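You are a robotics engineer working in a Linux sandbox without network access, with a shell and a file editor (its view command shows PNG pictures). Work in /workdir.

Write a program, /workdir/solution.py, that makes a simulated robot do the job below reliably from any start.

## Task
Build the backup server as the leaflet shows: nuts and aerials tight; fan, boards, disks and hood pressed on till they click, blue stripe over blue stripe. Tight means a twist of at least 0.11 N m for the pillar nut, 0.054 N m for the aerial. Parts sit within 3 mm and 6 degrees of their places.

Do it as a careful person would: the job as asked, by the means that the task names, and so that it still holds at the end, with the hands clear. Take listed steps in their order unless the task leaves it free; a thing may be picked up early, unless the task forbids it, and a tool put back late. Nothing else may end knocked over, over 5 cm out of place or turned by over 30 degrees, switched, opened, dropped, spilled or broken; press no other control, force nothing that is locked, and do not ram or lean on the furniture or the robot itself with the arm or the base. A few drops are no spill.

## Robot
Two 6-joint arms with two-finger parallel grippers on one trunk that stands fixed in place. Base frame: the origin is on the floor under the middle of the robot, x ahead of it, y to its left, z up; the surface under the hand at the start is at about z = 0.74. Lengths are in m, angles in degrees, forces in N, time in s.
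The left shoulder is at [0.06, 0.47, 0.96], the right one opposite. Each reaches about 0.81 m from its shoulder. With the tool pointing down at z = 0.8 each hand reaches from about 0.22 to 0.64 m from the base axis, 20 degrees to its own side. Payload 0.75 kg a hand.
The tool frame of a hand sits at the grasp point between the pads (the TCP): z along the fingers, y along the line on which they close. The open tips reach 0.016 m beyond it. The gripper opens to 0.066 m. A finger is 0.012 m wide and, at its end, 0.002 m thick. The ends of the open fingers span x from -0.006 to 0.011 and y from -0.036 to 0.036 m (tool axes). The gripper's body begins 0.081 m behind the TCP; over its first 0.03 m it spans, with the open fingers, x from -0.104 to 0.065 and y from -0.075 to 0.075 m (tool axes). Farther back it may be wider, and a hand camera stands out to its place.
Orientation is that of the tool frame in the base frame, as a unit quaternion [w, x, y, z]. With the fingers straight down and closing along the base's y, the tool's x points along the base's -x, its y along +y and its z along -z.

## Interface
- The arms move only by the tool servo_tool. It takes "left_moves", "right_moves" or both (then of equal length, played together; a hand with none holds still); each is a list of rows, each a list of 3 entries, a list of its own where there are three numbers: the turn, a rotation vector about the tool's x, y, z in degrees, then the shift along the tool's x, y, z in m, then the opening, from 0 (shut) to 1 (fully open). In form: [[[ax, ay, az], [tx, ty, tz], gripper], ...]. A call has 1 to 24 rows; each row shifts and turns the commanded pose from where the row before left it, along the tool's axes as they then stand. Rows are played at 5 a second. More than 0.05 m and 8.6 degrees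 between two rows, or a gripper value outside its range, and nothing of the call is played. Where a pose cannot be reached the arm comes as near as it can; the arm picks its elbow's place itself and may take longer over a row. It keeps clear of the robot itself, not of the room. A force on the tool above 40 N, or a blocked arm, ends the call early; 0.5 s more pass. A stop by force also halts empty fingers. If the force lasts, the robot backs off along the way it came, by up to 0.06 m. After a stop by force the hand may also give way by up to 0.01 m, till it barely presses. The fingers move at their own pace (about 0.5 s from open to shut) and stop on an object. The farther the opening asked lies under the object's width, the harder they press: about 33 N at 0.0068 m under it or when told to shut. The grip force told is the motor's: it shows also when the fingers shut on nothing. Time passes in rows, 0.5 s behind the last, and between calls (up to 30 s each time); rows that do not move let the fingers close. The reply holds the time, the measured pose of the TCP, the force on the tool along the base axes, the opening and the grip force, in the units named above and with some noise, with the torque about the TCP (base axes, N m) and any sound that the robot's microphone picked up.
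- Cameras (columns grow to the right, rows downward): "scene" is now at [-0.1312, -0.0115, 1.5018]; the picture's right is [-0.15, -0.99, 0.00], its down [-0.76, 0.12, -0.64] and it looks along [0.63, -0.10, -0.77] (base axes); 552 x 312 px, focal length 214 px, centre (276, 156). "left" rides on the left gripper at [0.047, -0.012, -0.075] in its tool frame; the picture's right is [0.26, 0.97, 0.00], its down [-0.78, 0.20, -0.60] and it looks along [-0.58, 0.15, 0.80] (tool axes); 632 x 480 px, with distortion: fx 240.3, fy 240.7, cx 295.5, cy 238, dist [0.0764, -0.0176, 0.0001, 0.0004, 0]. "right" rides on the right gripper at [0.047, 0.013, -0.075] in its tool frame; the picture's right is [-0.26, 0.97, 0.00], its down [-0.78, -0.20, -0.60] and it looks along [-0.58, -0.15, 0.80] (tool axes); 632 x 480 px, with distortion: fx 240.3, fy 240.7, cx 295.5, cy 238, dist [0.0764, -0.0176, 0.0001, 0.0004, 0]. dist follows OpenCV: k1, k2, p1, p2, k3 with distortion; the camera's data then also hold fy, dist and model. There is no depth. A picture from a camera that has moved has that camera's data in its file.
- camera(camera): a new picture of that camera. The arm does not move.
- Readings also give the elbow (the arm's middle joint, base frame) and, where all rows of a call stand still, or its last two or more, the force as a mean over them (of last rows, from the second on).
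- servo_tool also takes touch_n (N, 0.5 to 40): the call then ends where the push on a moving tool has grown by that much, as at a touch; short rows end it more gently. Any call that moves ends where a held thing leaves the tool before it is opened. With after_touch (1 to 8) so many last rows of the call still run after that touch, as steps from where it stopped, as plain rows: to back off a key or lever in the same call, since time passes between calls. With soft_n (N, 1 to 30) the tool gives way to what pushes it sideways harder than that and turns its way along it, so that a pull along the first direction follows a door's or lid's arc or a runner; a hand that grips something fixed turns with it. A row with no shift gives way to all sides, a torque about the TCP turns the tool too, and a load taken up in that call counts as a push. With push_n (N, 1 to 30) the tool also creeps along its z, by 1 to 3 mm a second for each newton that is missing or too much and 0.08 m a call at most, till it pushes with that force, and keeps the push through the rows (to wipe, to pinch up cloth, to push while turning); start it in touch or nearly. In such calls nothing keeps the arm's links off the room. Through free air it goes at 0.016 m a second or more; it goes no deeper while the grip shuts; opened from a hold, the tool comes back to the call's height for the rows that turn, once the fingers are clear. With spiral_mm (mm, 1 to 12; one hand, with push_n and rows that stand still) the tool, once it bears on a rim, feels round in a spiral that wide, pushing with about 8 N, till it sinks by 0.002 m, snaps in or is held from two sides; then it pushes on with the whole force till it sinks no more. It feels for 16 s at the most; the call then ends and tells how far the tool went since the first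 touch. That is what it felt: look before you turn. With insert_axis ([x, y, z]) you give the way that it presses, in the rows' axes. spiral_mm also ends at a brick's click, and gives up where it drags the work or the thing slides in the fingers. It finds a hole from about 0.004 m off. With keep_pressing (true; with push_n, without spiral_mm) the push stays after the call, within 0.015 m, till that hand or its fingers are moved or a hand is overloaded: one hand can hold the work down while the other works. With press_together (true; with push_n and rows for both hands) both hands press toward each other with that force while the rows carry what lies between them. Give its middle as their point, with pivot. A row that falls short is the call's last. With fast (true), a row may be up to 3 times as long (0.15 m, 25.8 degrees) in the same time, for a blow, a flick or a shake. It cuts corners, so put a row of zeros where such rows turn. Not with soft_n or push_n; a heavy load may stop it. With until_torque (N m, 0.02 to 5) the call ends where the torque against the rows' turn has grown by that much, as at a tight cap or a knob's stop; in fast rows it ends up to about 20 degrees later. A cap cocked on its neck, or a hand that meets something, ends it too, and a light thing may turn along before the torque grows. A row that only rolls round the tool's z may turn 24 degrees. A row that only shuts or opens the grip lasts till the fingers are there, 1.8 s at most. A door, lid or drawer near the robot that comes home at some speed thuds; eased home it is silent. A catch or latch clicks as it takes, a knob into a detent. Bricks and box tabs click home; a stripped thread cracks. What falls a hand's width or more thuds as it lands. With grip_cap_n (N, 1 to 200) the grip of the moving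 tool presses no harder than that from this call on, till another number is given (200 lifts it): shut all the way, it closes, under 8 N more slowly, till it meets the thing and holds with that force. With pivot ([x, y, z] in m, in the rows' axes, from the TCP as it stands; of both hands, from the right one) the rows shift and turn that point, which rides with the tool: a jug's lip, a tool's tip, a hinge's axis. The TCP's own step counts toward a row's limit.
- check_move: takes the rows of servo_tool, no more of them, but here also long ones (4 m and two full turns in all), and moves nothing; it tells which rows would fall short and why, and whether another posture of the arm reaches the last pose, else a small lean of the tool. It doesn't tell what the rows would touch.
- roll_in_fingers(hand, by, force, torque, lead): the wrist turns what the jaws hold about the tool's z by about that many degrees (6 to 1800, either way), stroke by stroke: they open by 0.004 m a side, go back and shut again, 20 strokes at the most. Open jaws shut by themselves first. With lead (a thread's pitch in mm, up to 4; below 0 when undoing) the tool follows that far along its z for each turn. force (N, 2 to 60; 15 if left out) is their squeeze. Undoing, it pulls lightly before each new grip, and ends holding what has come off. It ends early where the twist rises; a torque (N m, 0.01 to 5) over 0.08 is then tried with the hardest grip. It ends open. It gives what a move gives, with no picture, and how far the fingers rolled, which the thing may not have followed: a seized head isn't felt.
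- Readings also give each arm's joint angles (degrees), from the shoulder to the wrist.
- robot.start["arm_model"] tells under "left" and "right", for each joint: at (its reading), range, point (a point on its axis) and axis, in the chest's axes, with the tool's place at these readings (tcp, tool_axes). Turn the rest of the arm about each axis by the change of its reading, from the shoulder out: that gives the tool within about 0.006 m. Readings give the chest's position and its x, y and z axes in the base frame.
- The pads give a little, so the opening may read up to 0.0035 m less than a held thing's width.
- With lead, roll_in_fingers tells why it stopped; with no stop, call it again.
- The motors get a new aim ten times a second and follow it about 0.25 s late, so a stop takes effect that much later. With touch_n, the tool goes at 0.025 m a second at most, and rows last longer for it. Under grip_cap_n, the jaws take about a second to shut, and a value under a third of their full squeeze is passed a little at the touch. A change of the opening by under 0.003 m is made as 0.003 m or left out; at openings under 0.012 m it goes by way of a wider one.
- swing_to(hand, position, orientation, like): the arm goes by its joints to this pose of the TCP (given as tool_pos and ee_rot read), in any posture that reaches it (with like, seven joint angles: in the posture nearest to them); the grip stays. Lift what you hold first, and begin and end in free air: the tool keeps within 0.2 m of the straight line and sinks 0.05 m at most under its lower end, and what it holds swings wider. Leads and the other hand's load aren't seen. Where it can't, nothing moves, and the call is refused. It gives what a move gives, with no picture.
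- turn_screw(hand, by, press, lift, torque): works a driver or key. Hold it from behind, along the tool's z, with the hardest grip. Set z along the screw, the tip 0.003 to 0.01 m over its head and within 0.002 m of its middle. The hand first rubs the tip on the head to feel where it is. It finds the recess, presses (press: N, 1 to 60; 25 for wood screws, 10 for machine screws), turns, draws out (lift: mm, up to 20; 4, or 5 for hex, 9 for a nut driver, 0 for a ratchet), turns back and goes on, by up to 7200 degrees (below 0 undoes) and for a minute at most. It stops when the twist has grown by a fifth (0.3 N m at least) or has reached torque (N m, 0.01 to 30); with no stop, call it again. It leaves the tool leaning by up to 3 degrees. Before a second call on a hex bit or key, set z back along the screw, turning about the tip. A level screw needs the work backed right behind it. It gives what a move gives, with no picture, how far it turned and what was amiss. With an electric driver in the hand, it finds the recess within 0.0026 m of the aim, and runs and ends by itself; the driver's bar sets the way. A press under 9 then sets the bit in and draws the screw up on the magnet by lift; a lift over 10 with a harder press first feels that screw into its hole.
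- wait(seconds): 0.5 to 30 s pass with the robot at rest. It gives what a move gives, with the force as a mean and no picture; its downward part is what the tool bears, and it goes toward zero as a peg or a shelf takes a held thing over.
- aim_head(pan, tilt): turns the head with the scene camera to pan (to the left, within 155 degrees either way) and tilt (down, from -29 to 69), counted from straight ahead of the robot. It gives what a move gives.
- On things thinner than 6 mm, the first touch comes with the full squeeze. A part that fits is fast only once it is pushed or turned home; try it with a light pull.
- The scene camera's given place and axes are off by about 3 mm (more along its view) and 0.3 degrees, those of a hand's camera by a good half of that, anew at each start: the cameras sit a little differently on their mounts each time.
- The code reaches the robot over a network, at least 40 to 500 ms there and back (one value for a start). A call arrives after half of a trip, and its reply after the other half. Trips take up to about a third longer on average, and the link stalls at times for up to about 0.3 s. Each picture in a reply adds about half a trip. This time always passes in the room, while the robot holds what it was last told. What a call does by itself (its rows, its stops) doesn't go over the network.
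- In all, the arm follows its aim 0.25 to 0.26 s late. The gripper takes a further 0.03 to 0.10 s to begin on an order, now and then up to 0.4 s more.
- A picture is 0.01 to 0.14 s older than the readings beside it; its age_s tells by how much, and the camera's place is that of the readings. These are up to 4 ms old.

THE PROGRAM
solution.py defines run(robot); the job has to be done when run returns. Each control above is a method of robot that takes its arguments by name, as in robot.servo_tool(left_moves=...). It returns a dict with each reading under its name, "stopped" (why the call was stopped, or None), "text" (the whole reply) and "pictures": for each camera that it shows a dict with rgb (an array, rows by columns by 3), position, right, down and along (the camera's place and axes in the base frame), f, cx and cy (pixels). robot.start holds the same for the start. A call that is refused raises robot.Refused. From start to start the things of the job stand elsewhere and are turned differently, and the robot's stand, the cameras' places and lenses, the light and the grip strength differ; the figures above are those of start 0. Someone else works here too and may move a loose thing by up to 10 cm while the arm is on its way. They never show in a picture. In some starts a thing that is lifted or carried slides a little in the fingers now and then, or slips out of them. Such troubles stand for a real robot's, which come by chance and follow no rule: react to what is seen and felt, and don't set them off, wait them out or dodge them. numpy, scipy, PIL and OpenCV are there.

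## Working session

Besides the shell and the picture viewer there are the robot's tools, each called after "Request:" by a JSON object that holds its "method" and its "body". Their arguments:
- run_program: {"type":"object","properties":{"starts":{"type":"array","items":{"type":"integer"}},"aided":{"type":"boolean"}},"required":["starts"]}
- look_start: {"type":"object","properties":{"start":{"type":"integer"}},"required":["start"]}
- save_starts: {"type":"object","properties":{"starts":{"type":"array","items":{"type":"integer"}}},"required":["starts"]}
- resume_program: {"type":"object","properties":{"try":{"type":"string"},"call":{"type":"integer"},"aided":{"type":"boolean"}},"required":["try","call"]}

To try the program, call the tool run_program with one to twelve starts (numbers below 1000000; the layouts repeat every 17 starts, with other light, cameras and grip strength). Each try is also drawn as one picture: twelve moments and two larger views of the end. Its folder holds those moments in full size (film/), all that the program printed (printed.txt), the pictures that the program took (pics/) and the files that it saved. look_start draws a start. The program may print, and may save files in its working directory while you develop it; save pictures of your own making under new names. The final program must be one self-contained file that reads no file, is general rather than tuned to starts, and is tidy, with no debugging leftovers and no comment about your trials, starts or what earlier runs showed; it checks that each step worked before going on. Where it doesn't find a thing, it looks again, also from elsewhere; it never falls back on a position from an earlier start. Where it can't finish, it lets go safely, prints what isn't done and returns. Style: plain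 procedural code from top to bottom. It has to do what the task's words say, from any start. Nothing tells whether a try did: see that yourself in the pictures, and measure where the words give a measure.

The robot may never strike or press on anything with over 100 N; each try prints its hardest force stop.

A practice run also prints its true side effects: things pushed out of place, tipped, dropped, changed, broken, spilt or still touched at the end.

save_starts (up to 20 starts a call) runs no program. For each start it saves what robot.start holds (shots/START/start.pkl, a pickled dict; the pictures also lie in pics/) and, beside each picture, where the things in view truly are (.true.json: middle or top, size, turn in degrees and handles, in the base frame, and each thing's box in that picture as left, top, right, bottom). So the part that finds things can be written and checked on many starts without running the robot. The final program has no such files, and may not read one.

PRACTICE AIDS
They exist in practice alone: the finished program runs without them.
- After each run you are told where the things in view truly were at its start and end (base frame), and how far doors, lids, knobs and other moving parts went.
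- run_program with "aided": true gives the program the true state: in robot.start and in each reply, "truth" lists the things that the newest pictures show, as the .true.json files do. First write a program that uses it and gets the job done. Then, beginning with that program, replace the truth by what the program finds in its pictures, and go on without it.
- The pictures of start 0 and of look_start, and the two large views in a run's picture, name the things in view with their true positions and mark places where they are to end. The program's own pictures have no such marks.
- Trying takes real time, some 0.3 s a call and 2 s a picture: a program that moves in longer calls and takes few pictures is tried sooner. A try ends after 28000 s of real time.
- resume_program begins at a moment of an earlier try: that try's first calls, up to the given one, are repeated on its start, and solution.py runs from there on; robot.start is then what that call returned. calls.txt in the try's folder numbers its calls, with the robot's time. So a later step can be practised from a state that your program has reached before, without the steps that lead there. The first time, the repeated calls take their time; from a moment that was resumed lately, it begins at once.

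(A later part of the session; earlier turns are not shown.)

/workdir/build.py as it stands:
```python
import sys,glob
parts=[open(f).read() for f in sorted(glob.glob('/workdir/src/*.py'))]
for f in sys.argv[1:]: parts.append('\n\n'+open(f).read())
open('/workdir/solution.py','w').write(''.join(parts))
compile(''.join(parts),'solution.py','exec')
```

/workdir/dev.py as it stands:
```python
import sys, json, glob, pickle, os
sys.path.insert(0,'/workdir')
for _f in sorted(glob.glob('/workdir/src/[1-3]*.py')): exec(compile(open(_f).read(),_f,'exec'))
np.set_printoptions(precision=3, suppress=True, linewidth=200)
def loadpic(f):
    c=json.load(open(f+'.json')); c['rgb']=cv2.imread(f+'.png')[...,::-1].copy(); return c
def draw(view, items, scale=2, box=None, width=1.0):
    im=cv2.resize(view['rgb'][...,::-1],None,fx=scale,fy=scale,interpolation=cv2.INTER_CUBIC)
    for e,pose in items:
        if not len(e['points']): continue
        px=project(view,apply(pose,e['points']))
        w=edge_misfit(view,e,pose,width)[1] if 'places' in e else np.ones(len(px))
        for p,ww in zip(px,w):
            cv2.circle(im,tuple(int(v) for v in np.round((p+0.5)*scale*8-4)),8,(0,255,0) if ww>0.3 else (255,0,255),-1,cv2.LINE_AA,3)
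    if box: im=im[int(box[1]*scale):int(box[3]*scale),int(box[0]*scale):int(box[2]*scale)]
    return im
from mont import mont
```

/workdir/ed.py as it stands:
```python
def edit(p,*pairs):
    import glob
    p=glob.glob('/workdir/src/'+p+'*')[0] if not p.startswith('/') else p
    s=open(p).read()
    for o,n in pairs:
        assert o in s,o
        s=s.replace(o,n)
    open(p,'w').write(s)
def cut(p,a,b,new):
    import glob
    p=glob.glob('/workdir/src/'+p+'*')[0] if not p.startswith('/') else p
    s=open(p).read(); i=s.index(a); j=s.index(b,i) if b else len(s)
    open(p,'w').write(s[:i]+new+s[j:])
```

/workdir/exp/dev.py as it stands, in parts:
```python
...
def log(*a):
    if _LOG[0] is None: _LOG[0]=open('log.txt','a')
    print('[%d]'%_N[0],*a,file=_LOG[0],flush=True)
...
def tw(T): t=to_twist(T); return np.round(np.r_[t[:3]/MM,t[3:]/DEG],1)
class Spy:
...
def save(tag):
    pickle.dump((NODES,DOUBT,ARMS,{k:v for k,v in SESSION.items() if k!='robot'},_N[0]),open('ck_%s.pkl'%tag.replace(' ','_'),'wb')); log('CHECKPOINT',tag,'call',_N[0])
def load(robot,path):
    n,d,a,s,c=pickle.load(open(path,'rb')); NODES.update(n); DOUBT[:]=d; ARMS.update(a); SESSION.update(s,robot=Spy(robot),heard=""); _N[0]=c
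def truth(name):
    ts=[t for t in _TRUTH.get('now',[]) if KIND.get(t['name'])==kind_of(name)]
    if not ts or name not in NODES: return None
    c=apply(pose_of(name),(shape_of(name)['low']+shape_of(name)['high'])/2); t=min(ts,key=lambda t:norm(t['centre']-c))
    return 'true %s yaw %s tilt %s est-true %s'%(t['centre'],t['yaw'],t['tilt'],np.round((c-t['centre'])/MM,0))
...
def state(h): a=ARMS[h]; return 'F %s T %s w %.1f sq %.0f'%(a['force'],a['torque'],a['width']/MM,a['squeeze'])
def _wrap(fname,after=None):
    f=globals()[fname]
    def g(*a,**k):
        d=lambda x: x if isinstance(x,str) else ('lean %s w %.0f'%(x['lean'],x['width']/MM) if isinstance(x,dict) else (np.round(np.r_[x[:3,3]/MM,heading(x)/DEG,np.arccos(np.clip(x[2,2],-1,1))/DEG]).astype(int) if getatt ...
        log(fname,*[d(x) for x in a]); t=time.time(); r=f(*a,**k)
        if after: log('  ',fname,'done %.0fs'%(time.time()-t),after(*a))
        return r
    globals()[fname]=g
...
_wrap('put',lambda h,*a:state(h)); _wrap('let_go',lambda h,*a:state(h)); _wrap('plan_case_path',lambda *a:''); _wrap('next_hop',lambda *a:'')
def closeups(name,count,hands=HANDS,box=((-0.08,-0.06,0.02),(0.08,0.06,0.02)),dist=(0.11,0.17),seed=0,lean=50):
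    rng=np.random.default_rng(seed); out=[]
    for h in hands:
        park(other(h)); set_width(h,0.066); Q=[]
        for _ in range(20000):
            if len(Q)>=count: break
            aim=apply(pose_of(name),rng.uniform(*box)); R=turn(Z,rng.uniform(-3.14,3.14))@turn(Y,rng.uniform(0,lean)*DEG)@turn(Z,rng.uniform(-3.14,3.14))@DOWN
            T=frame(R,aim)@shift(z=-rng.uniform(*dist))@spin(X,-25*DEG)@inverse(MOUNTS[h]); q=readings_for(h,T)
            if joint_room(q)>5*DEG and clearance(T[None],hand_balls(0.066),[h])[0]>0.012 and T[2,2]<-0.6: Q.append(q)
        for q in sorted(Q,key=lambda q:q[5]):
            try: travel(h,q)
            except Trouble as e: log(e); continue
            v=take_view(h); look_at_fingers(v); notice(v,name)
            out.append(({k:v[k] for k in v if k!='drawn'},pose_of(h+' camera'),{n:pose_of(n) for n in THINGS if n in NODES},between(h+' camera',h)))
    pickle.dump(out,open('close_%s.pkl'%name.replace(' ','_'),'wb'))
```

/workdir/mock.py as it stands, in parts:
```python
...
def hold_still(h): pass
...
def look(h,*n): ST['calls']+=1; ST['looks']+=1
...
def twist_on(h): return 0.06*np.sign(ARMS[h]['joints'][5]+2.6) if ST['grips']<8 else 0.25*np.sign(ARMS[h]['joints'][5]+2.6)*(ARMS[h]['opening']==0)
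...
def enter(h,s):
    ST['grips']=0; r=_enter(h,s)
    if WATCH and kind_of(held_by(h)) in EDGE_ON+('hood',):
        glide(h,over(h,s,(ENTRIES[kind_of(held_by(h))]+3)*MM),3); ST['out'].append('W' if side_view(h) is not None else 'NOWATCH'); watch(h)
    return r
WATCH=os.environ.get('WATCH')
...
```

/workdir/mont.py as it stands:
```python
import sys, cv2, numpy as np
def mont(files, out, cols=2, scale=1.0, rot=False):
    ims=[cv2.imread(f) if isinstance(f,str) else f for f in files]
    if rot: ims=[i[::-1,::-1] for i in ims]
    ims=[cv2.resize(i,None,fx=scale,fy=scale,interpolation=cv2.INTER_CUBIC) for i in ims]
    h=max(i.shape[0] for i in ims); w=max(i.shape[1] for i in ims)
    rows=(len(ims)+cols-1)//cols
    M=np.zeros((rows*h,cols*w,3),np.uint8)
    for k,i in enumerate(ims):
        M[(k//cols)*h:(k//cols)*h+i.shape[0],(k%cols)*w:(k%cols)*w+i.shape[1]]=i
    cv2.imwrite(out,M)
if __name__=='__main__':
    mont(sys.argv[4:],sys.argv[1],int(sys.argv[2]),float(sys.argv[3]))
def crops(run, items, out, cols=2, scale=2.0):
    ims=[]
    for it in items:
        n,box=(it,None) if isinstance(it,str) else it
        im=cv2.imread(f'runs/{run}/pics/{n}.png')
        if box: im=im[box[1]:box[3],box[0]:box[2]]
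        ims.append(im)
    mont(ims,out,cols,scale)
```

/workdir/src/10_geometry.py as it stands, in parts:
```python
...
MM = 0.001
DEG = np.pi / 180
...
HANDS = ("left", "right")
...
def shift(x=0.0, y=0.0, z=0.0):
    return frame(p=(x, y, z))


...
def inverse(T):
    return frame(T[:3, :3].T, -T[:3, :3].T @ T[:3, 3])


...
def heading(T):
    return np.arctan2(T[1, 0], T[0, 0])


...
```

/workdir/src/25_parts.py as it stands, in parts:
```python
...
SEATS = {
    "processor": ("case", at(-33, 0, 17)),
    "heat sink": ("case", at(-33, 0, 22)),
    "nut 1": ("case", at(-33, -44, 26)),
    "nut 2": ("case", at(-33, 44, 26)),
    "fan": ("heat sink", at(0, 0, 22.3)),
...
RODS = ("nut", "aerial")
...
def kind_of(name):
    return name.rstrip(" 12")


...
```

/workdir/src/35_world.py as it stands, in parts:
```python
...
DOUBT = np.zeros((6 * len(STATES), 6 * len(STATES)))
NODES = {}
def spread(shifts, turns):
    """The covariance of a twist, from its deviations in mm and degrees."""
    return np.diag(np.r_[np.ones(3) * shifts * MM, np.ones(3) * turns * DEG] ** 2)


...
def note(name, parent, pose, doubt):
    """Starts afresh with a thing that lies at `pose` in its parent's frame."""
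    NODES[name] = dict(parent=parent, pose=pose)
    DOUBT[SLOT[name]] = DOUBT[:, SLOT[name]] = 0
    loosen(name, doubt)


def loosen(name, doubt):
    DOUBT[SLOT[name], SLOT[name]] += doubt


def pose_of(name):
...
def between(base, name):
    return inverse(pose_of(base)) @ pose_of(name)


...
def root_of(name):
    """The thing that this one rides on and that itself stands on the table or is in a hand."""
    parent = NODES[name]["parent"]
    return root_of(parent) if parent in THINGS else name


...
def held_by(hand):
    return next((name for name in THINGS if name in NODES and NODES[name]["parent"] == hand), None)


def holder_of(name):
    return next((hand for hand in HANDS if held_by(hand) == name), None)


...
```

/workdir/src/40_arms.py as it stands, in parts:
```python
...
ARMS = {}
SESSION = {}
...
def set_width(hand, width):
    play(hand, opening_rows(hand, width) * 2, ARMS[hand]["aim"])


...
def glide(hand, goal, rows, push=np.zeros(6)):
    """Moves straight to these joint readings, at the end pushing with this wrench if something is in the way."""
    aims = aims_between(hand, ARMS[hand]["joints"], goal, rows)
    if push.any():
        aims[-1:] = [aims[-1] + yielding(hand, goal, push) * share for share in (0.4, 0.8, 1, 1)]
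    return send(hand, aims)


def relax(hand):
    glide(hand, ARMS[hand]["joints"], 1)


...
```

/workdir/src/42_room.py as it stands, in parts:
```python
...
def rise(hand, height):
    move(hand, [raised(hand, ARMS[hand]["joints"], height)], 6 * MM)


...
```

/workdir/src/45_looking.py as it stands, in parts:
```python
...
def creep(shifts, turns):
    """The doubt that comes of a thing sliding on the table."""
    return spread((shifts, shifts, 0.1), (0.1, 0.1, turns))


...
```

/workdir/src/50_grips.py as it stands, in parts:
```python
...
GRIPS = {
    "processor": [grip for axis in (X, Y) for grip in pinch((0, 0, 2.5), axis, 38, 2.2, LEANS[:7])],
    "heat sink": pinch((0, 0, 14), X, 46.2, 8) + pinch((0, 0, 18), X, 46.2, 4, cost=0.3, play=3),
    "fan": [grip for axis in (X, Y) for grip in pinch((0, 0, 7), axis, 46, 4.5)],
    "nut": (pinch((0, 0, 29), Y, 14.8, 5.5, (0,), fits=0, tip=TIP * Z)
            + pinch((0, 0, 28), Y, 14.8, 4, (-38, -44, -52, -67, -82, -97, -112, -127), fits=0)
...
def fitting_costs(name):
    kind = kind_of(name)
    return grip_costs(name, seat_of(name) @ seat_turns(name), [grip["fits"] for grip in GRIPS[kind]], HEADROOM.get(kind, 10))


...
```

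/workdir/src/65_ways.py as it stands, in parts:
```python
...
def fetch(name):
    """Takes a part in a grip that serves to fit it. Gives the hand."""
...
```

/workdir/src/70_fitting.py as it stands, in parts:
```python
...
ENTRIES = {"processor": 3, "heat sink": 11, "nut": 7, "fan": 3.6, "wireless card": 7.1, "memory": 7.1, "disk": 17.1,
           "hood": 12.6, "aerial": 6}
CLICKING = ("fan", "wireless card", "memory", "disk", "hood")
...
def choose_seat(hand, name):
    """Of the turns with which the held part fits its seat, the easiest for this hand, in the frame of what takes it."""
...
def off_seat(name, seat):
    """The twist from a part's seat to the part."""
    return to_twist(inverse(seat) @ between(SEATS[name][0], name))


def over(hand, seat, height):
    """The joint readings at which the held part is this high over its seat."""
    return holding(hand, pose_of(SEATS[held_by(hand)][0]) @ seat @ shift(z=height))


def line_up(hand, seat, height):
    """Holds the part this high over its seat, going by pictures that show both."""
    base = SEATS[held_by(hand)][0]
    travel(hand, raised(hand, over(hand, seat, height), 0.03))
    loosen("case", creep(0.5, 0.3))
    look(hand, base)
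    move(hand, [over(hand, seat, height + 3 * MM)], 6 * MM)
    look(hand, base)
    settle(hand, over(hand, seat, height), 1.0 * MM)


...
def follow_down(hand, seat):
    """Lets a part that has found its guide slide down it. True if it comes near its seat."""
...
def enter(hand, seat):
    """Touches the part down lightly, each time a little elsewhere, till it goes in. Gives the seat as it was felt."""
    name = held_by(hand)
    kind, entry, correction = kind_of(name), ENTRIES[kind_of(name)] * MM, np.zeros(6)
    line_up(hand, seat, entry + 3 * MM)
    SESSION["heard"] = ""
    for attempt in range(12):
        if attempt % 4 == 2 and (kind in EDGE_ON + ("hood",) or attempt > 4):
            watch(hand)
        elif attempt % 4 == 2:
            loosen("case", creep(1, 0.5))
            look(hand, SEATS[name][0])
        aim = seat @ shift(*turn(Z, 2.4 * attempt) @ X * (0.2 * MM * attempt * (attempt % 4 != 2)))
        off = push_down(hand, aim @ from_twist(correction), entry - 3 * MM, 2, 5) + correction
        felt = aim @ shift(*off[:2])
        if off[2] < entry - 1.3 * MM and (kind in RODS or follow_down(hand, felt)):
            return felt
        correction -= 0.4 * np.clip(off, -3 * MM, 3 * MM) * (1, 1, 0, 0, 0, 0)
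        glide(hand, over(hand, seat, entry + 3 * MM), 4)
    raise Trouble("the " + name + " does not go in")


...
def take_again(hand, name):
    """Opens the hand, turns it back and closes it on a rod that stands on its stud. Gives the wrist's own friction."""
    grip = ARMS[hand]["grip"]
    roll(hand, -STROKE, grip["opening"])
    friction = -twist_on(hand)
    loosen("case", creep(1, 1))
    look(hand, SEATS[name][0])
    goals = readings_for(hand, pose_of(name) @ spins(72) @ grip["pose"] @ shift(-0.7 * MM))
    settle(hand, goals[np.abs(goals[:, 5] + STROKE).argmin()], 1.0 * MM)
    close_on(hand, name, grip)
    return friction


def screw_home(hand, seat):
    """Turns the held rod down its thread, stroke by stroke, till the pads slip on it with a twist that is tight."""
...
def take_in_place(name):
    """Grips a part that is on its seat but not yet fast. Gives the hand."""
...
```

```bash
cd /workdir; cat > /tmp/e3.py <<'E'
from ed import *
edit('70_fitting',('''    loosen("case", creep(0.5, 0.3))
    look(hand, base)''','''    loosen(root_of(base), creep(0.5, 0.3))
    look(hand, base)'''),('''    loosen("case", creep(1, 1))
    look(hand, SEATS[name][0])''','''    loosen(root_of(name), creep(1, 1))
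    look(hand, SEATS[name][0])'''))
edit('/workdir/exp/dev.py',('SESSION.update(s,robot=Spy(robot),heard="")','SESSION.update(dict(astray=set(),dim=set(),taken=set()),**s); SESSION.update(robot=Spy(robot),heard="")'),
('''def load(robot,path):
    n,d,a,s,c=pickle.load(open(path,'rb')); NODES.update(n); DOUBT[:]=d; ARMS.update(a);''','''def load(robot,path):
    n,d,a,s,c=pickle.load(open(path,'rb')); NODES.update(n); DOUBT[:]=d; ARMS.update(a)
    for h in HANDS:
        if held_by(h): ARMS[h]['grip']=next(g for g in GRIPS[kind_of(held_by(h))] if np.allclose(g['pose'],ARMS[h]['grip']['pose']))
    pass;'''))
s=open('/workdir/exp/dev.py').read(); open('/workdir/exp/dev.py','w').write(s[:s.index('def closeups')])
E
PYTHONPATH=. python3 /tmp/e3.py
cat > exp/fitlog.py <<'E'
def rel(n,seat): t=off_seat(n,seat); return np.round(np.r_[t[:3]/MM,t[3:]/DEG],1)
def inhand(h): return tw(NODES[held_by(h)]['pose']@ARMS[h]['grip']['pose']) if held_by(h) else None
_roll=roll
def roll(h,angle,*a):
    r=_roll(h,angle,*a); log('     roll %.0f twist %.2f w %.1f'%(angle/DEG,twist_on(h),ARMS[h]['width']/MM)); return r
_push=push_down
def push_down(h,seat,height,force,*a):
    r=_push(h,seat,height,force,*a); n=held_by(h); log('     push to %.1f %dN ->'%(height/MM,force),rel(n,SEATS[n][1])[:3],np.round(r[3:]/DEG,1),state(h)); return r
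_watch=watch
def watch(h):
    n=held_by(h); a=rel(n,SEATS[n][1]); _watch(h); log('   WATCH',n,a,'->',rel(n,SEATS[n][1]))
_wrap('take_again',lambda h,n,*a:(state(h),np.round(between(h,n)[:3,3]/MM,1),truth(n)))
_wrap('line_up',lambda h,*a:inhand(h)); _wrap('find',lambda n:(np.round(pose_of(n)[:3,3]/MM),truth(n))); _wrap('lose'); _wrap('set_down'); _wrap('step_back')
_wrap('slide_case',lambda p:(tw(inverse(pose_of('case'))@p[-1]),truth('case')))
_on_table=on_table
def on_table(n,s):
    _on_table(n,s)
    if holder_of(n): h=holder_of(n); log('     sliding',np.round(np.r_[pose_of(n)[:3,3]/MM,heading(pose_of(n))/DEG]),inhand(h),state(h))
_build_in=build_in
def build_in(n):
    t=time.time(); c=_N[0]; r=_build_in(n); log('BUILT',n,r,'calls',_N[0]-c,'real %.0f'%(time.time()-t),truth(n)); save('done '+n); return r
_print=print
def print(*a): log('PRINT',*a); _print('[%d]'%_N[0],*a)
def say(*a): print(*a)
_wake=wake_arms
def wake_arms(r): _wake(Spy(r))
_survey=first_survey
def first_survey(): _survey(); save('survey')
E
cat > exp/e_aer.py <<'E'
def seat_of(n): return pose_of(SEATS[n][0])@SEATS[n][1]
def run(robot):
    load(robot,'/workdir/runs/021_start11/ck_case.pkl')
    for h in HANDS: hold_still(h)
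    n='aerial 1'
    log([ (a,fitting_costs(a).min((0,2))) for a in ('aerial 1','aerial 2')])
    h=fetch(n); seat=choose_seat(h,n); line_up(h,seat,10*MM)
    for d in (3.5,2.5,1.7):
        push_down(h,seat@shift(d*MM),3*MM,2,5); glide(h,over(h,seat,10*MM),4)
    felt=enter(h,seat); screw_home(h,seat); save('aerial')
    h=take_in_place(n); relax(h); note(n,'hood',seat,spread(.1,.1))
    take_again(h,n)
    for e in (-100,-50,0,50,100,150): roll(h,e*DEG)
    relax(h); set_width(h,0.02); rise(h,0.04); look(h,'hood'); say(truth(n))
E
python3 build.py exp/dev.py exp/fitlog.py exp/e_aer.py; grep CHECK runs/021_start11/log.txt
cat > allmock.sh <<'E'
export OMP_NUM_THREADS=1 OPENBLAS_NUM_THREADS=1
(python3 mock.py 23 0 1 2 3 4 5 7 8 > /tmp/a.txt 2>&1 &  python3 mock.py 9 10 11 12 13 14 15 16 > /tmp/b.txt 2>&1; wait; cat /tmp/a.txt /tmp/b.txt); python3 -c "
from mont import mont
mont([f'/tmp/plan{s}.png' for s in (0,1,2,3,4,5,23,7,8,9,10,11,12,13,14,15,16)],'v/a.png',4,0.9)"
E
WATCH=1 nohup bash allmock.sh > /tmp/allmock.txt 2>&1 &
```

```text
[19] CHECKPOINT survey call 19
[122] CHECKPOINT case call 122
```

Request:
{"method": "resume_program", "body": {"try": "021_start11", "call": 122, "aided": true}}

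```text
start 11: the program crashed; ended at 252 s after 2 calls; force stops 0; side effects: none; picture: runs/039_start11/film.png
truly, at the start (base frame, m): server case middle [0.526, 0.024, 0.757], turned -92.0 degrees; processor middle [0.3, -0.076, 0.764], turned -87.0 degrees; heat sink middle [0.3, 0.107, 0.753], turned -88.0 degrees; pillar nut middle [0.272, 0.22, 0.747], turned 148.0 degrees; pillar nut middle [0.237, 0.202, 0.747], turned -156.0 degrees; cooling fan middle [0.311, -0.007, 0.746], turned -86.0 degrees; memory module middle [0.401, 0.262, 0.769], turned -79.0 degrees; memory module middle [0.41, 0.219, 0.769], turned -79.0 degrees; wireless card middle [0.344, 0.228, 0.77], turned -79.0 degrees; hard disk middle [0.516, 0.285, 0.789], turned -79.0 degrees; hard disk middle [0.525, 0.241, 0.789], turned -79.0 degrees; server hood middle [0.48, -0.185, 0.792], turned -1.0 degrees; aerial middle [0.308, -0.213, 0.796], turned -87.0 degrees; aerial middle [0.31, -0.258, 0.796], turned -87.0 degrees; slotted holder middle [0.454, 0.25, 0.754], turned -79.0 degrees; peg holder middle [0.305, -0.163, 0.751], turned -87.0 degrees
truly, at the end (base frame, m): server case middle [0.332, 0.041, 0.757], turned 171.0 degrees; processor middle [0.3, -0.076, 0.764], turned -87.0 degrees; heat sink middle [0.307, 0.344, 0.753], turned -90.0 degrees; cooling fan middle [0.425, 0.356, 0.746], turned -165.0 degrees; server hood middle [0.48, -0.185, 0.792], turned -1.0 degrees; aerial middle [0.308, -0.213, 0.796], turned -87.0 degrees; aerial middle [0.31, -0.258, 0.796], turned -87.0 degrees; peg holder middle [0.305, -0.163, 0.751], turned -87.0 degrees; slotted holder middle [0.454, 0.25, 0.754], turned -79.0 degrees; webcam middle [0.375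, 0.425, 0.749], turned -6.0 degrees; leaflet middle [0.723, 0.006, 0.873], turned -89.0 degrees; usb hub middle [0.505, 0.43, 0.748], turned 5.0 degrees
Traceback (most recent call last):
  File "solution.py", line 2344, in run
    log([ (a,fitting_costs(a).min((0,2))) for a in ('aerial 1','aerial 2')])
    ~~~^^^^^^^^^^^^^^^^^^^^^^^^^^^^^^^^^^^^^^^^^^^^^^^^^^^^^^^^^^^^^^^^^^^^^
  File "solution.py", line 2256, in log
    print('[%d]'%_N[0],*a,file=_LOG[0],flush=True)
    ~~~~~^^^^^^^^^^^^^^^^^^^^^^^^^^^^^^^^^^^^^^^^^
TypeError: print() got an unexpected keyword argument 'file'
```

```bash
cd /workdir; sed -i "s/^    print('\[%d\]'%_N\[0\],\*a,file=_LOG\[0\],flush=True)/    _LOG[0].write(' '.join(map(str,('[%d]'%_N[0],)+a))+'\\\\n'); _LOG[0].flush()/" exp/dev.py; grep -n "_LOG\[0\].write" exp/dev.py; python3 build.py exp/dev.py exp/fitlog.py exp/e_aer.py; wc -l src/*
```

```text
8:    _LOG[0].write(' '.join(map(str,('[%d]'%_N[0],)+a))+'\n'); _LOG[0].flush()
    80 src/10_geometry.py
    49 src/15_kinematics.py
   122 src/20_shapes.py
   117 src/25_parts.py
   230 src/30_vision.py
   162 src/35_world.py
   184 src/40_arms.py
   114 src/42_room.py
   139 src/45_looking.py
   296 src/47_search.py
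   187 src/50_grips.py
    98 src/55_case.py
   115 src/60_handling.py
    64 src/65_ways.py
   218 src/70_fitting.py
    71 src/80_job.py
  2246 total
```

Request:
{"method": "resume_program", "body": {"try": "021_start11", "call": 122, "aided": true}}

```text
start 11: the program crashed; ended at 311 s after 30 calls; force stops 0; side effects: server aerial0 is still touched; picture: runs/040_start11/film.png
truly, at the start (base frame, m): server case middle [0.526, 0.024, 0.757], turned -92.0 degrees; processor middle [0.3, -0.076, 0.764], turned -87.0 degrees; heat sink middle [0.3, 0.107, 0.753], turned -88.0 degrees; pillar nut middle [0.272, 0.22, 0.747], turned 148.0 degrees; pillar nut middle [0.237, 0.202, 0.747], turned -156.0 degrees; cooling fan middle [0.311, -0.007, 0.746], turned -86.0 degrees; memory module middle [0.401, 0.262, 0.769], turned -79.0 degrees; memory module middle [0.41, 0.219, 0.769], turned -79.0 degrees; wireless card middle [0.344, 0.228, 0.77], turned -79.0 degrees; hard disk middle [0.516, 0.285, 0.789], turned -79.0 degrees; hard disk middle [0.525, 0.241, 0.789], turned -79.0 degrees; server hood middle [0.48, -0.185, 0.792], turned -1.0 degrees; aerial middle [0.308, -0.213, 0.796], turned -87.0 degrees; aerial middle [0.31, -0.258, 0.796], turned -87.0 degrees; slotted holder middle [0.454, 0.25, 0.754], turned -79.0 degrees; peg holder middle [0.305, -0.163, 0.751], turned -87.0 degrees
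truly, at the end (base frame, m): server case middle [0.332, 0.041, 0.757], turned 171.0 degrees; processor middle [0.3, -0.077, 0.764], turned -87.0 degrees; heat sink middle [0.307, 0.344, 0.753], turned -90.0 degrees; pillar nut middle [0.272, 0.22, 0.747], turned 148.0 degrees; pillar nut middle [0.237, 0.202, 0.747], turned -156.0 degrees; cooling fan middle [0.425, 0.356, 0.746], turned -165.0 degrees; wireless card middle [0.344, 0.228, 0.77], turned -79.0 degrees; hard disk middle [0.516, 0.285, 0.789], turned -79.0 degrees; hard disk middle [0.525, 0.241, 0.789], turned -79.0 degrees; server hood middle [0.46, -0.183, 0.811], turned 5.0 degrees; aerial middle [0.398, -0.137, 0.906], turned 11.0 degrees; aerial middle [0.309, -0.258, 0.796], turned -87.0 degrees; peg holder middle [0.304, -0.163, 0.751], turned -87.0 degrees; webcam middle [0.375, 0.425, 0.749], turned -6.0 degrees; brown pizza box left front ear middle [0.328, 0.581, 0.741], turned to -0.0 degrees (shut 90.0, open 0.0); brown pizza box inner wall middle [0.435, 0.524, 0.741], turned to -0.0 degrees (shut 90.0, open 0.0)
truly, parts that move: brown pizza box left front ear turns from 90 (shut) to 0 (open) degrees: -0 at the start, -0 to -0 on the way, -0 at the end; brown pizza box inner wall turns from 90 (shut) to 0 (open) degrees: -0 at the start, -0 to -0 on the way, -0 at the end; brown pizza box front wall turns from 90 (shut) to 0 (open) degrees: -0 at the start, -0 to -0 on the way, -0 at the end; brown pizza box left side turns from 90 (shut) to 0 (open) degrees: -0 at the start, -0 to -0 on the way, -0 at the end; brown pizza box right front ear turns from 90 (shut) to 0 (open) degrees: -0 at the start, -0 to -0 on the way, -0 at the end; brown pizza box wall top turns from 90 (shut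) to 0 (open) degrees: -0 at the start, -0 to -0 on the way, -0 at the end
Traceback (most recent call last):
  File "solution.py", line 2348, in run
    felt=enter(h,seat); screw_home(h,seat); save('aerial')
  File "solution.py", line 2060, in enter
    line_up(hand, seat, entry + 3 * MM)
    ~~~~~~~^^^^^^^^^^^^^^^^^^^^^^^^^^^^
  File "solution.py", line 2301, in g
    log(fname,*[d(x) for x in a]); t=time.time(); r=f(*a,**k)
                                                    ~^^^^^^^^
  File "solution.py", line 1996, in line_up
    look(hand, base)
    ~~~~^^^^^^^^^^^^
  File "solution.py", line 1188, in look
    make_sure(view, name)
    ~~~~~~~~~^^^^^^^^^^^^
  File "solution.py", line 1175, in make_sure
    lose(root)
    ~~~~^^^^^^
  File "solution.py", line 2301, in g
    log(fname,*[d(x) for x in a]); t=time.time(); r=f(*a,**k)
                                                    ~^^^^^^^^
  File "solution.py", line 783, in lose
    raise Trouble("the " + name + " is not where it was")
<run_path>.Trouble: the hood is not where it was
```

```bash
cd /workdir; cut -c1-200 runs/040_start11/log.txt; ls runs/040_start11/see*
```

```text
[124] [('aerial 1', array([inf,  0.])), ('aerial 2', array([inf, inf]))]
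[124] next_hop aerial 1 . .
[124]    next_hop done 0s 
[124] pick right aerial 1 [ 309 -216  754  -87    0] lean 0 w 9
[129]    see peg holder True share 0.70 n 176 surprise 2.5 [-1.2  0.1  1.7  0.1 -0.4 -0.1]
[129]    see aerial 1 True share 0.82 n 55 surprise 0.7 [-0.1  0.1 -0.1  0.4  0.6  0. ]
[131]    see peg holder True share 0.72 n 174 surprise 0.5 [ 0.1  0.  -0.1 -0.   0.   0. ]
[131]    see aerial 1 True share 0.73 n 73 surprise 1.1 [ 0.1  0.1 -0.1  0.1  0.1 -0. ]
[133]    pick done 17s ('F [1.6 1.8 5.9] T [-0.1   0.03 -0.01] w 7.8 sq 33', array([-0.1,  0. , -0.8,  0. ,  0. , -0. ]))
[135]    see aerial 1 True share 0.79 n 33 surprise 0.6 [-1.   0.1 -0.1  0.2  0.6 -0. ]
[135] line_up right [-75  52  89  15   0] 0.01
[138]    see aerial 1 True share 0.78 n 33 surprise 0.5 [-0.1 -0.1 -0.2  0.  -0.  -0. ]
[138]    see hood True share 0.79 n 597 surprise 1.3 [ 0.6  1.4  0.4  0.4 -0.3  0. ]
[140]    see aerial 1 True share 0.67 n 34 surprise 0.5 [-0.1 -0.1 -0.   0.   0.  -0. ]
[140]    see hood True share 0.79 n 633 surprise 0.8 [ 0.1  0.3  0.  -0.  -0.1  0. ]
[144]    line_up done 18s [-0.3  0.1 -0.5  0.1 -0.8 -0. ]
[145]      push to 3.0 2N -> [7.3 1.8 7.2] [ 0.3 -0.8 -0.1] F [-2.8 -1.8  5.7] T [ 0.05  0.01 -0.03] w 7.8 sq 33
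[147]      push to 3.0 2N -> [2.5 1.1 3.7] [-0.  -0.1  0.2] F [-2.6 -2.   4.1] T [-0.16  0.06 -0.04] w 7.8 sq 33
[149]      push to 3.0 2N -> [0.9 0.4 3.6] [0.1 0.  0.2] F [-0.5  1.   7.6] T [-0.1   0.15 -0.01] w 7.8 sq 33
[150] line_up right [-75  52  89  15   0] 0.009000000000000001
[152]    see aerial 1 False share 0.07 n 32 surprise 0.2 [ 0.1 -0.  -0.   0.  -0.  -0. ]
[152]    see aerial 1 False share 0.11 n 27 surprise 1.8 [-11.3   0.   -0.2   0.   13.1  -0. ]
[152]    see hood False share 0.11 n 604 surprise 0.3 [-0.1 -0.1  0.   0.  -0.  -0.1]
[152]    see hood False share 0.15 n 619 surprise 2.9 [-4.3 -1.8 -0.1  0.1 -0.   4.9]
[152] lose hood
runs/040_start11/see_0129.jpg
runs/040_start11/see_0131.jpg
runs/040_start11/see_0135.jpg
runs/040_start11/see_0138.jpg
runs/040_start11/see_0140.jpg
runs/040_start11/see_0152.jpg
```

View /workdir/runs/040_start11/film.png

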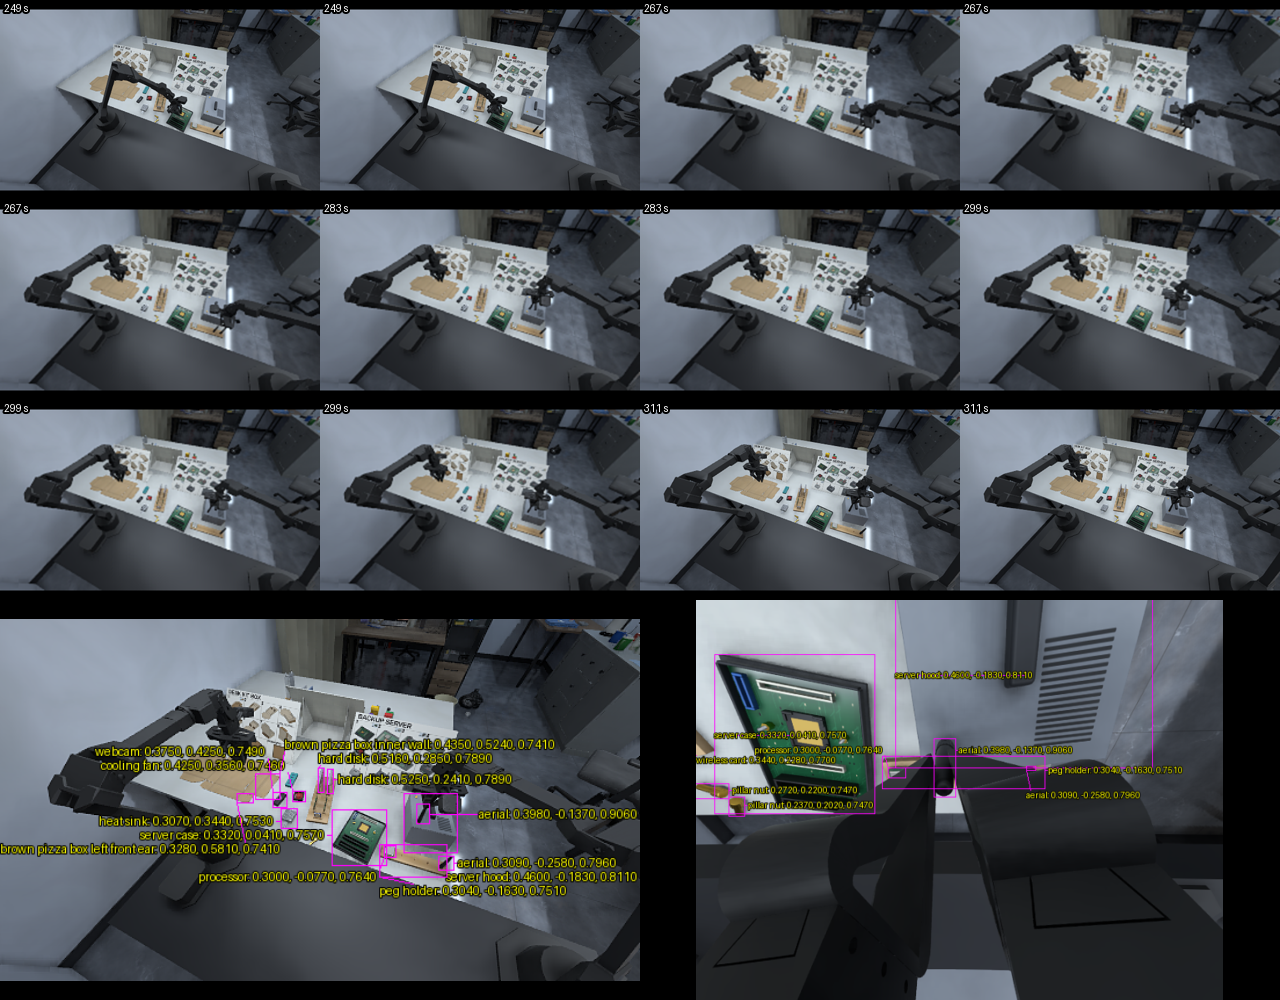

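```bash
cd /workdir; cat > /tmp/e3.py <<'E'
from ed import *
edit('70_fitting',('"aerial": 6}','"aerial": 6.8}'),('''        if off[2] < entry - 1.3 * MM and (kind in RODS or follow_down(hand, felt)):
            return felt
''','''        if kind in RODS and off[2] < entry + (0.2 * attempt - 1.3) * MM:
            return felt
        if kind not in RODS and off[2] < entry - 1.3 * MM and follow_down(hand, felt):
            return felt
'''),('''        glide(hand, over(hand, seat, entry + 3 * MM), 4)
''','''        glide(hand, over(hand, seat, entry + 2 * MM), 4)
'''))
edit('/workdir/exp/e_aer.py',('''; line_up(h,seat,10*MM)
    for d in (3.5,2.5,1.7):
        push_down(h,seat@shift(d*MM),3*MM,2,5); glide(h,over(h,seat,10*MM),4)
''','\n'))
E
PYTHONPATH=. python3 /tmp/e3.py; python3 build.py exp/dev.py exp/fitlog.py exp/e_aer.py
```

```text
(no output)
```

Request:
{"method": "resume_program", "body": {"try": "021_start11", "call": 122}}

```text
start 11: the program crashed; ended at 393 s after 75 calls; force stops 0; side effects: none; picture: runs/041_start11/film.png
truly, at the start (base frame, m): server case middle [0.526, 0.024, 0.757], turned -92.0 degrees; processor middle [0.3, -0.076, 0.764], turned -87.0 degrees; heat sink middle [0.3, 0.107, 0.753], turned -88.0 degrees; pillar nut middle [0.272, 0.22, 0.747], turned 148.0 degrees; pillar nut middle [0.237, 0.202, 0.747], turned -156.0 degrees; cooling fan middle [0.311, -0.007, 0.746], turned -86.0 degrees; memory module middle [0.401, 0.262, 0.769], turned -79.0 degrees; memory module middle [0.41, 0.219, 0.769], turned -79.0 degrees; wireless card middle [0.344, 0.228, 0.77], turned -79.0 degrees; hard disk middle [0.516, 0.285, 0.789], turned -79.0 degrees; hard disk middle [0.525, 0.241, 0.789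], turned -79.0 degrees; server hood middle [0.48, -0.185, 0.792], turned -1.0 degrees; aerial middle [0.308, -0.213, 0.796], turned -87.0 degrees; aerial middle [0.31, -0.258, 0.796], turned -87.0 degrees; slotted holder middle [0.454, 0.25, 0.754], turned -79.0 degrees; peg holder middle [0.305, -0.163, 0.751], turned -87.0 degrees
truly, at the end (base frame, m): server case middle [0.332, 0.041, 0.757], turned 171.0 degrees; processor middle [0.3, -0.076, 0.764], turned -87.0 degrees; heat sink middle [0.307, 0.344, 0.753], turned -90.0 degrees; pillar nut middle [0.237, 0.202, 0.747], turned -156.0 degrees; cooling fan middle [0.425, 0.356, 0.746], turned -165.0 degrees; hard disk middle [0.516, 0.285, 0.789], turned -79.0 degrees; hard disk middle [0.525, 0.241, 0.789], turned -79.0 degrees; server hood middle [0.457, -0.2, 0.792], turned -13.0 degrees; aerial middle [0.396, -0.133, 0.872], turned 2.0 degrees; aerial middle [0.31, -0.258, 0.796], turned -87.0 degrees; peg holder middle [0.304, -0.163, 0.751], turned -87.0 degrees; webcam middle [0.375, 0.425, 0.749], turned -6.0 degrees; brown pizza box left front ear middle [0.328, 0.581, 0.741], turned to -0.0 degrees (shut 90.0, open 0.0); brown pizza box inner wall middle [0.435, 0.524, 0.741], turned to -0.0 degrees (shut 90.0, open 0.0); brown pizza box front wall middle [0.435, 0.581, 0.741], turned to -0.0 degrees (shut 90.0, open 0.0); leaflet middle [0.723, 0.006, 0.873], turned -89.0 degrees
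truly, parts that move: brown pizza box left front ear turns from 90 (shut) to 0 (open) degrees: -0 at the start, -0 to -0 on the way, -0 at the end; brown pizza box inner wall turns from 90 (shut) to 0 (open) degrees: -0 at the start, -0 to -0 on the way, -0 at the end; brown pizza box front wall turns from 90 (shut) to 0 (open) degrees: -0 at the start, -0 to -0 on the way, -0 at the end; brown pizza box left side turns from 90 (shut) to 0 (open) degrees: -0 at the start, -0 to -0 on the way, -0 at the end; brown pizza box right front ear turns from 90 (shut) to 0 (open) degrees: -0 at the start, -0 to -0 on the way, -0 at the end; brown pizza box wall top turns from 90 (shut) to 0 (open) degrees: -0 at the start, -0 to -0 on the way, -0 at the end
Traceback (most recent call last):
  File "solution.py", line 2350, in run
    take_again(h,n)
    ~~~~~~~~~~^^^^^
  File "solution.py", line 2303, in g
    log(fname,*[d(x) for x in a]); t=time.time(); r=f(*a,**k)
                                                    ~^^^^^^^^
  File "solution.py", line 2125, in take_again
    look(hand, SEATS[name][0])
    ~~~~^^^^^^^^^^^^^^^^^^^^^^
  File "solution.py", line 1188, in look
    make_sure(view, name)
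    ~~~~~~~~~^^^^^^^^^^^^
  File "solution.py", line 1175, in make_sure
    lose(root)
    ~~~~^^^^^^
  File "solution.py", line 2303, in g
    log(fname,*[d(x) for x in a]); t=time.time(); r=f(*a,**k)
                                                    ~^^^^^^^^
  File "solution.py", line 783, in lose
    raise Trouble("the " + name + " is not where it was")
<run_path>.Trouble: the hood is not where it was
```

```bash
cd /workdir; grep -v " see " runs/041_start11/log.txt | cut -c1-170 | sed 's/take_again right aerial 1//; s/ roll / /; s/twist//' | awk '{$1=$1; printf "%s ; ", $0} /done/{print ""}'; echo; cat /tmp/a.txt /tmp/b.txt
```

```text
[124] [('aerial 1', array([inf, 0.])), ('aerial 2', array([inf, inf]))] ; [124] next_hop aerial 1 . . ; [124] next_hop done 0s ; 
[124] pick right aerial 1 [ 309 -216 754 -87 0] lean 0 w 9 ; [134] pick done 21s ('F [2.7 2.3 0.4] T [ 0.08 -0.04 -0.07] w 7.8 sq 33', array([-0.3, -0. , 0.3, 0. , -0.2, 0. ])) ; 
[136] line_up right [-75 52 89 15 0] 0.0098 ; [143] line_up done 19s [-0.5 0.1 0.5 0.5 -0.7 0. ] ; 
[144] push to 3.8 2N -> [0.5 1.6 4. ] [ 0.3 -0.1 0.1] F [-2.5 -2.8 3.8] T [ 0.13 -0.12 -0.02] w 7.8 sq 33 ; [145] 155 0.03 w 7.8 ; [146] ; [147] -155 -0.04 w 20.0 ; [151] take_again done 9s ('F [-1.8 -3.2 1.9] T [ 0.18 -0.09 0.07] w 8.1 sq 33', array([ 1.4, -0.5, 75.7]), None) ; 
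[152] -54 0.12 w 8.1 ; [153] -51 0.08 w 8.1 ; [154] -48 0.03 w 8.1 ; [155] -45 0.09 w 8.1 ; [156] -42 0.06 w 8.1 ; [157] 46 0.04 w 8.1 ; [158] 143 0.05 w 8.1 ; [158] ; [159] -155 -0.03 w 18.9 ; [162] take_again done 6s ('F [ 2.6 1.6 -0.2] T [ 0.03 0.03 -0.05] w 7.8 sq 33', array([ 0. , 0.7, 76.6]), None) ; 
[163] -54 0.08 w 7.8 ; [164] 46 0.09 w 7.8 ; [165] 143 0.07 w 7.8 ; [165] ; [166] -155 -0.05 w 18.9 ; [171] take_again done 11s ('F [2.6 2.4 0.8] T [ 0.04 -0.03 0.05] w 8.1 sq 33', array([ 1.1, 0.4, 76.5]), None) ; 
[172] -54 0.06 w 8.1 ; [173] 46 0.13 w 8.1 ; [174] 50 0.20 w 8.1 ; [175] 52 0.17 w 8.1 ; [176] 55 0.19 w 8.1 ; [177] 58 0.15 w 7.8 ; [178] 143 0.18 w 8.1 ; [179] 146 0.15 w 8.1 ; [180] 149 0.16 w 8.1 ; [181] 152 0.15 w 7.8 ; [182] 155 0.13 w 7.8 ; [185] CHECKPOINT aerial call 185 ; [185] pick right aerial 1 [ 399 -135 828 15 0] lean 0 w 9 ; [194] pick done 34s ('F [-0.1 0.1 5.1] T [ 0.09 0.01 -0.01] w 8.1 sq 33', array([ 0.4, -0. , 0.4, 0. , -0.2, -0. ])) ; 
[195] ; [196] -155 -0.08 w 19.2 ; [197] lose hood ; 
23 fan:l-8 v case:r16@45 ->0.42,0.05,-101 proc:l0 heat:l0 nut :r-67 v nut :l0 nut :r-67 v nut :l0 fan:l0 wire:l0 W memo:l0 W memo:l0 W disk:l0 W disk:l8 W hood:r24 W case:r16@0 ->0.38,-0.15,-101 aeri:r0 aeri:r0 OK | calls 695 rows 3954 est 1347s cpu 74
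0 heat:l0 v fan:l0 v nut :l-52 v case:l-8@0 ->0.34,0.03,-175 proc:r-8 heat:l0 nut :l0 nut :r-82 v nut :r-44 v nut :r0 fan:l0 wire:l0 W memo:l0 W memo:l0 W disk:l0 W disk:l0 W hood:r8 W case:l0@0 ->0.33,0.02,174 aeri:r0 aeri:r0 OK | calls 726 rows 4269 est 1435s cpu 67
1 heat:l0 v fan:l0 v case:r32@77 ->0.39,0.05,-112 proc:l-16 heat:l0 nut :r-38 v nut :l0 nut :r-82 v nut :r-44 v nut :l0 fan:l0 wire:l0 W memo:l0 W memo:l0 W disk:l0 W disk:l0 W hood:r16 W case:l0@0 ->0.39,0.03,147 aeri:r0 aeri:r0 OK | calls 741 rows 4359 est 1465s cpu 71
2 heat:l0 v fan:l0 v nut :l-67 v case:l-24@-79 ->0.42,0.10,64 proc:l0 heat:l0 nut :l-52 v nut :l0 nut :l0 fan:l0 wire:l8 W memo:l0 W memo:l0 W disk:l8 W disk:l8 W hood:r-32 W case:r-40@0 ->0.48,-0.12,95 aeri:r0 aeri:r0 OK | calls 737 rows 4310 est 1452s cpu 53
3 heat:l0 v fan:r0 v nut :l-67 v case:l8@-79 ->0.53,0.06,3 case:l-24@13 ->0.35,0.10,93 proc:l-8 heat:l0 nut :l0 nut :r-97 v nut :l-67 v nut :l0 fan:r-16 wire:l0 W memo:l0 W memo:l0 W disk:l0 W disk:l0 W hood:r-24 W aeri:r0 case:l32@0 ->0.44,-0.10,98 aeri:r0 OK | calls 779 rows 4786 est 1580s cpu 65
4 case:l0@45 ->0.47,0.14,91 proc:l0 heat:l0 nut :r-52 v nut :l0 nut :r-44 v nut :l0 fan:l0 wire:l16 W memo:l0 W memo:l0 W disk:l0 W disk:l0 W {Setback with the hood: no grip leads the hood to its seat} {Setback with the hood: no grip leads the hood to its seat} case:l0@0 ->0.46,0.13,96 {Setback with the hood: no grip leads the hood to its seat} {Setback with the hood: no grip leads the hood to its seat} {Setback with the hood: no grip leads the hood to its seat} case:l0@0 ->0.46,0.13,101 {Setback with the hood: no grip leads the hood to its seat} {Setback with the hood: no grip leads the hood to its seat} {Setback with the hood: no grip leads the hood to its seat} case:l0@0 ->0.45,0.12,106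 {Setback with the hood: no grip leads the hood to its seat} {Setback with the hood: no grip leads the hood to its seat} {Not done: hood, aerial 1, aerial 2} | calls 495 rows 3035 est 1003s cpu 83
9 nut :l-38 v case:l16@13 ->0.43,0.07,-108 proc:l-8 heat:l0 nut :l0 nut :l-112 v nut :l-44 v nut :l0 fan:l0 wire:l0 W memo:l0 W memo:l0 W disk:l0 W disk:l8 W hood:r24 W case:l8@0 ->0.42,-0.00,141 aeri:r0 aeri:r0 OK | calls 695 rows 3964 est 1349s cpu 68
10 fan:l8 v case:l-24@45 ->0.36,-0.00,10 proc:r0 heat:l0 {Setback with the nut 1: no grip leads the nut 1 to its seat} {Setback with the nut 1: no grip leads the nut 1 to its seat} case:l-8@45 ->0.35,0.03,30 {Setback with the nut 1: no grip leads the nut 1 to its seat} {Setback with the nut 1: no grip leads the nut 1 to its seat} {Setback with the nut 1: no grip leads the nut 1 to its seat} case:l0@45 ->0.33,0.04,35 {Setback with the nut 1: no grip leads the nut 1 to its seat} {Setback with the nut 1: no grip leads the nut 1 to its seat} {Setback with the nut 1: no grip leads the nut 1 to its seat} case:l0@45 ->0.35,0.03,35 {Setback with the nut 1: no grip leads the nut 1 to its seat} {Setback with the nut 1: no grip leads the nut 1 to its seat} {Not done: nut 1, nut 2, fan, wireless card, memory 1, memory 2, disk 1, disk 2, hood, aerial 1, aerial 2} | calls 146 rows 851 est 287s cpu 130
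11 heat:l0 v fan:l0 v case:r24@77 ->0.39,0.04,-121 proc:l-8 heat:l0 nut :l-67 v nut :l0 nut :l-44 v nut :l0 fan:l0 wire:l0 W memo:l0 W memo:l0 W disk:l0 W disk:l0 W hood:r16 W case:l0@0 ->0.39,0.02,148 aeri:r0 aeri:r0 OK | calls 710 rows 4086 est 1385s cpu 66
12 proc:l0 heat:l0 nut :l-97 v nut :l-44 v nut :l0 nut :l-38 v nut :l0 fan:l0 wire:l0 W memo:l0 W memo:l0 W disk:l0 W disk:l8 W {Setback with the hood: no grip leads the hood to its seat} {Setback with the hood: no grip leads the hood to its seat} case:l0@0 ->0.47,0.14,-79 {Setback with the hood: no grip leads the hood to its seat} {Setback with the hood: no grip leads the hood to its seat} {Setback with the hood: no grip leads the hood to its seat} case:l0@0 ->0.46,0.14,-74 {Setback with the hood: no grip leads the hood to its seat} {Setback with the hood: no grip leads the hood to its seat} {Setback with the hood: no grip leads the hood to its seat} case:l0@0 ->0.44,0.14,-69 {Setback with the hood: no grip leads the hood to its seat} {Setback with the hood: no grip leads the hood to its seat} {Not done: hood, aerial 1, aerial 2} | calls 484 rows 2806 est 948s cpu 83
13 heat:l0 v nut :l-38 v case:l0@-79 ->0.43,0.10,41 proc:l0 heat:l0 nut :l0 nut :l-127 v nut :l-44 v nut :l0 fan:l0 wire:l0 W memo:l0 W memo:l0 W disk:l8 W disk:l0 W hood:r-32 W case:r-40@0 ->0.47,-0.10,106 aeri:r0 aeri:r0 OK | calls 717 rows 4151 est 1404s cpu 58
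```

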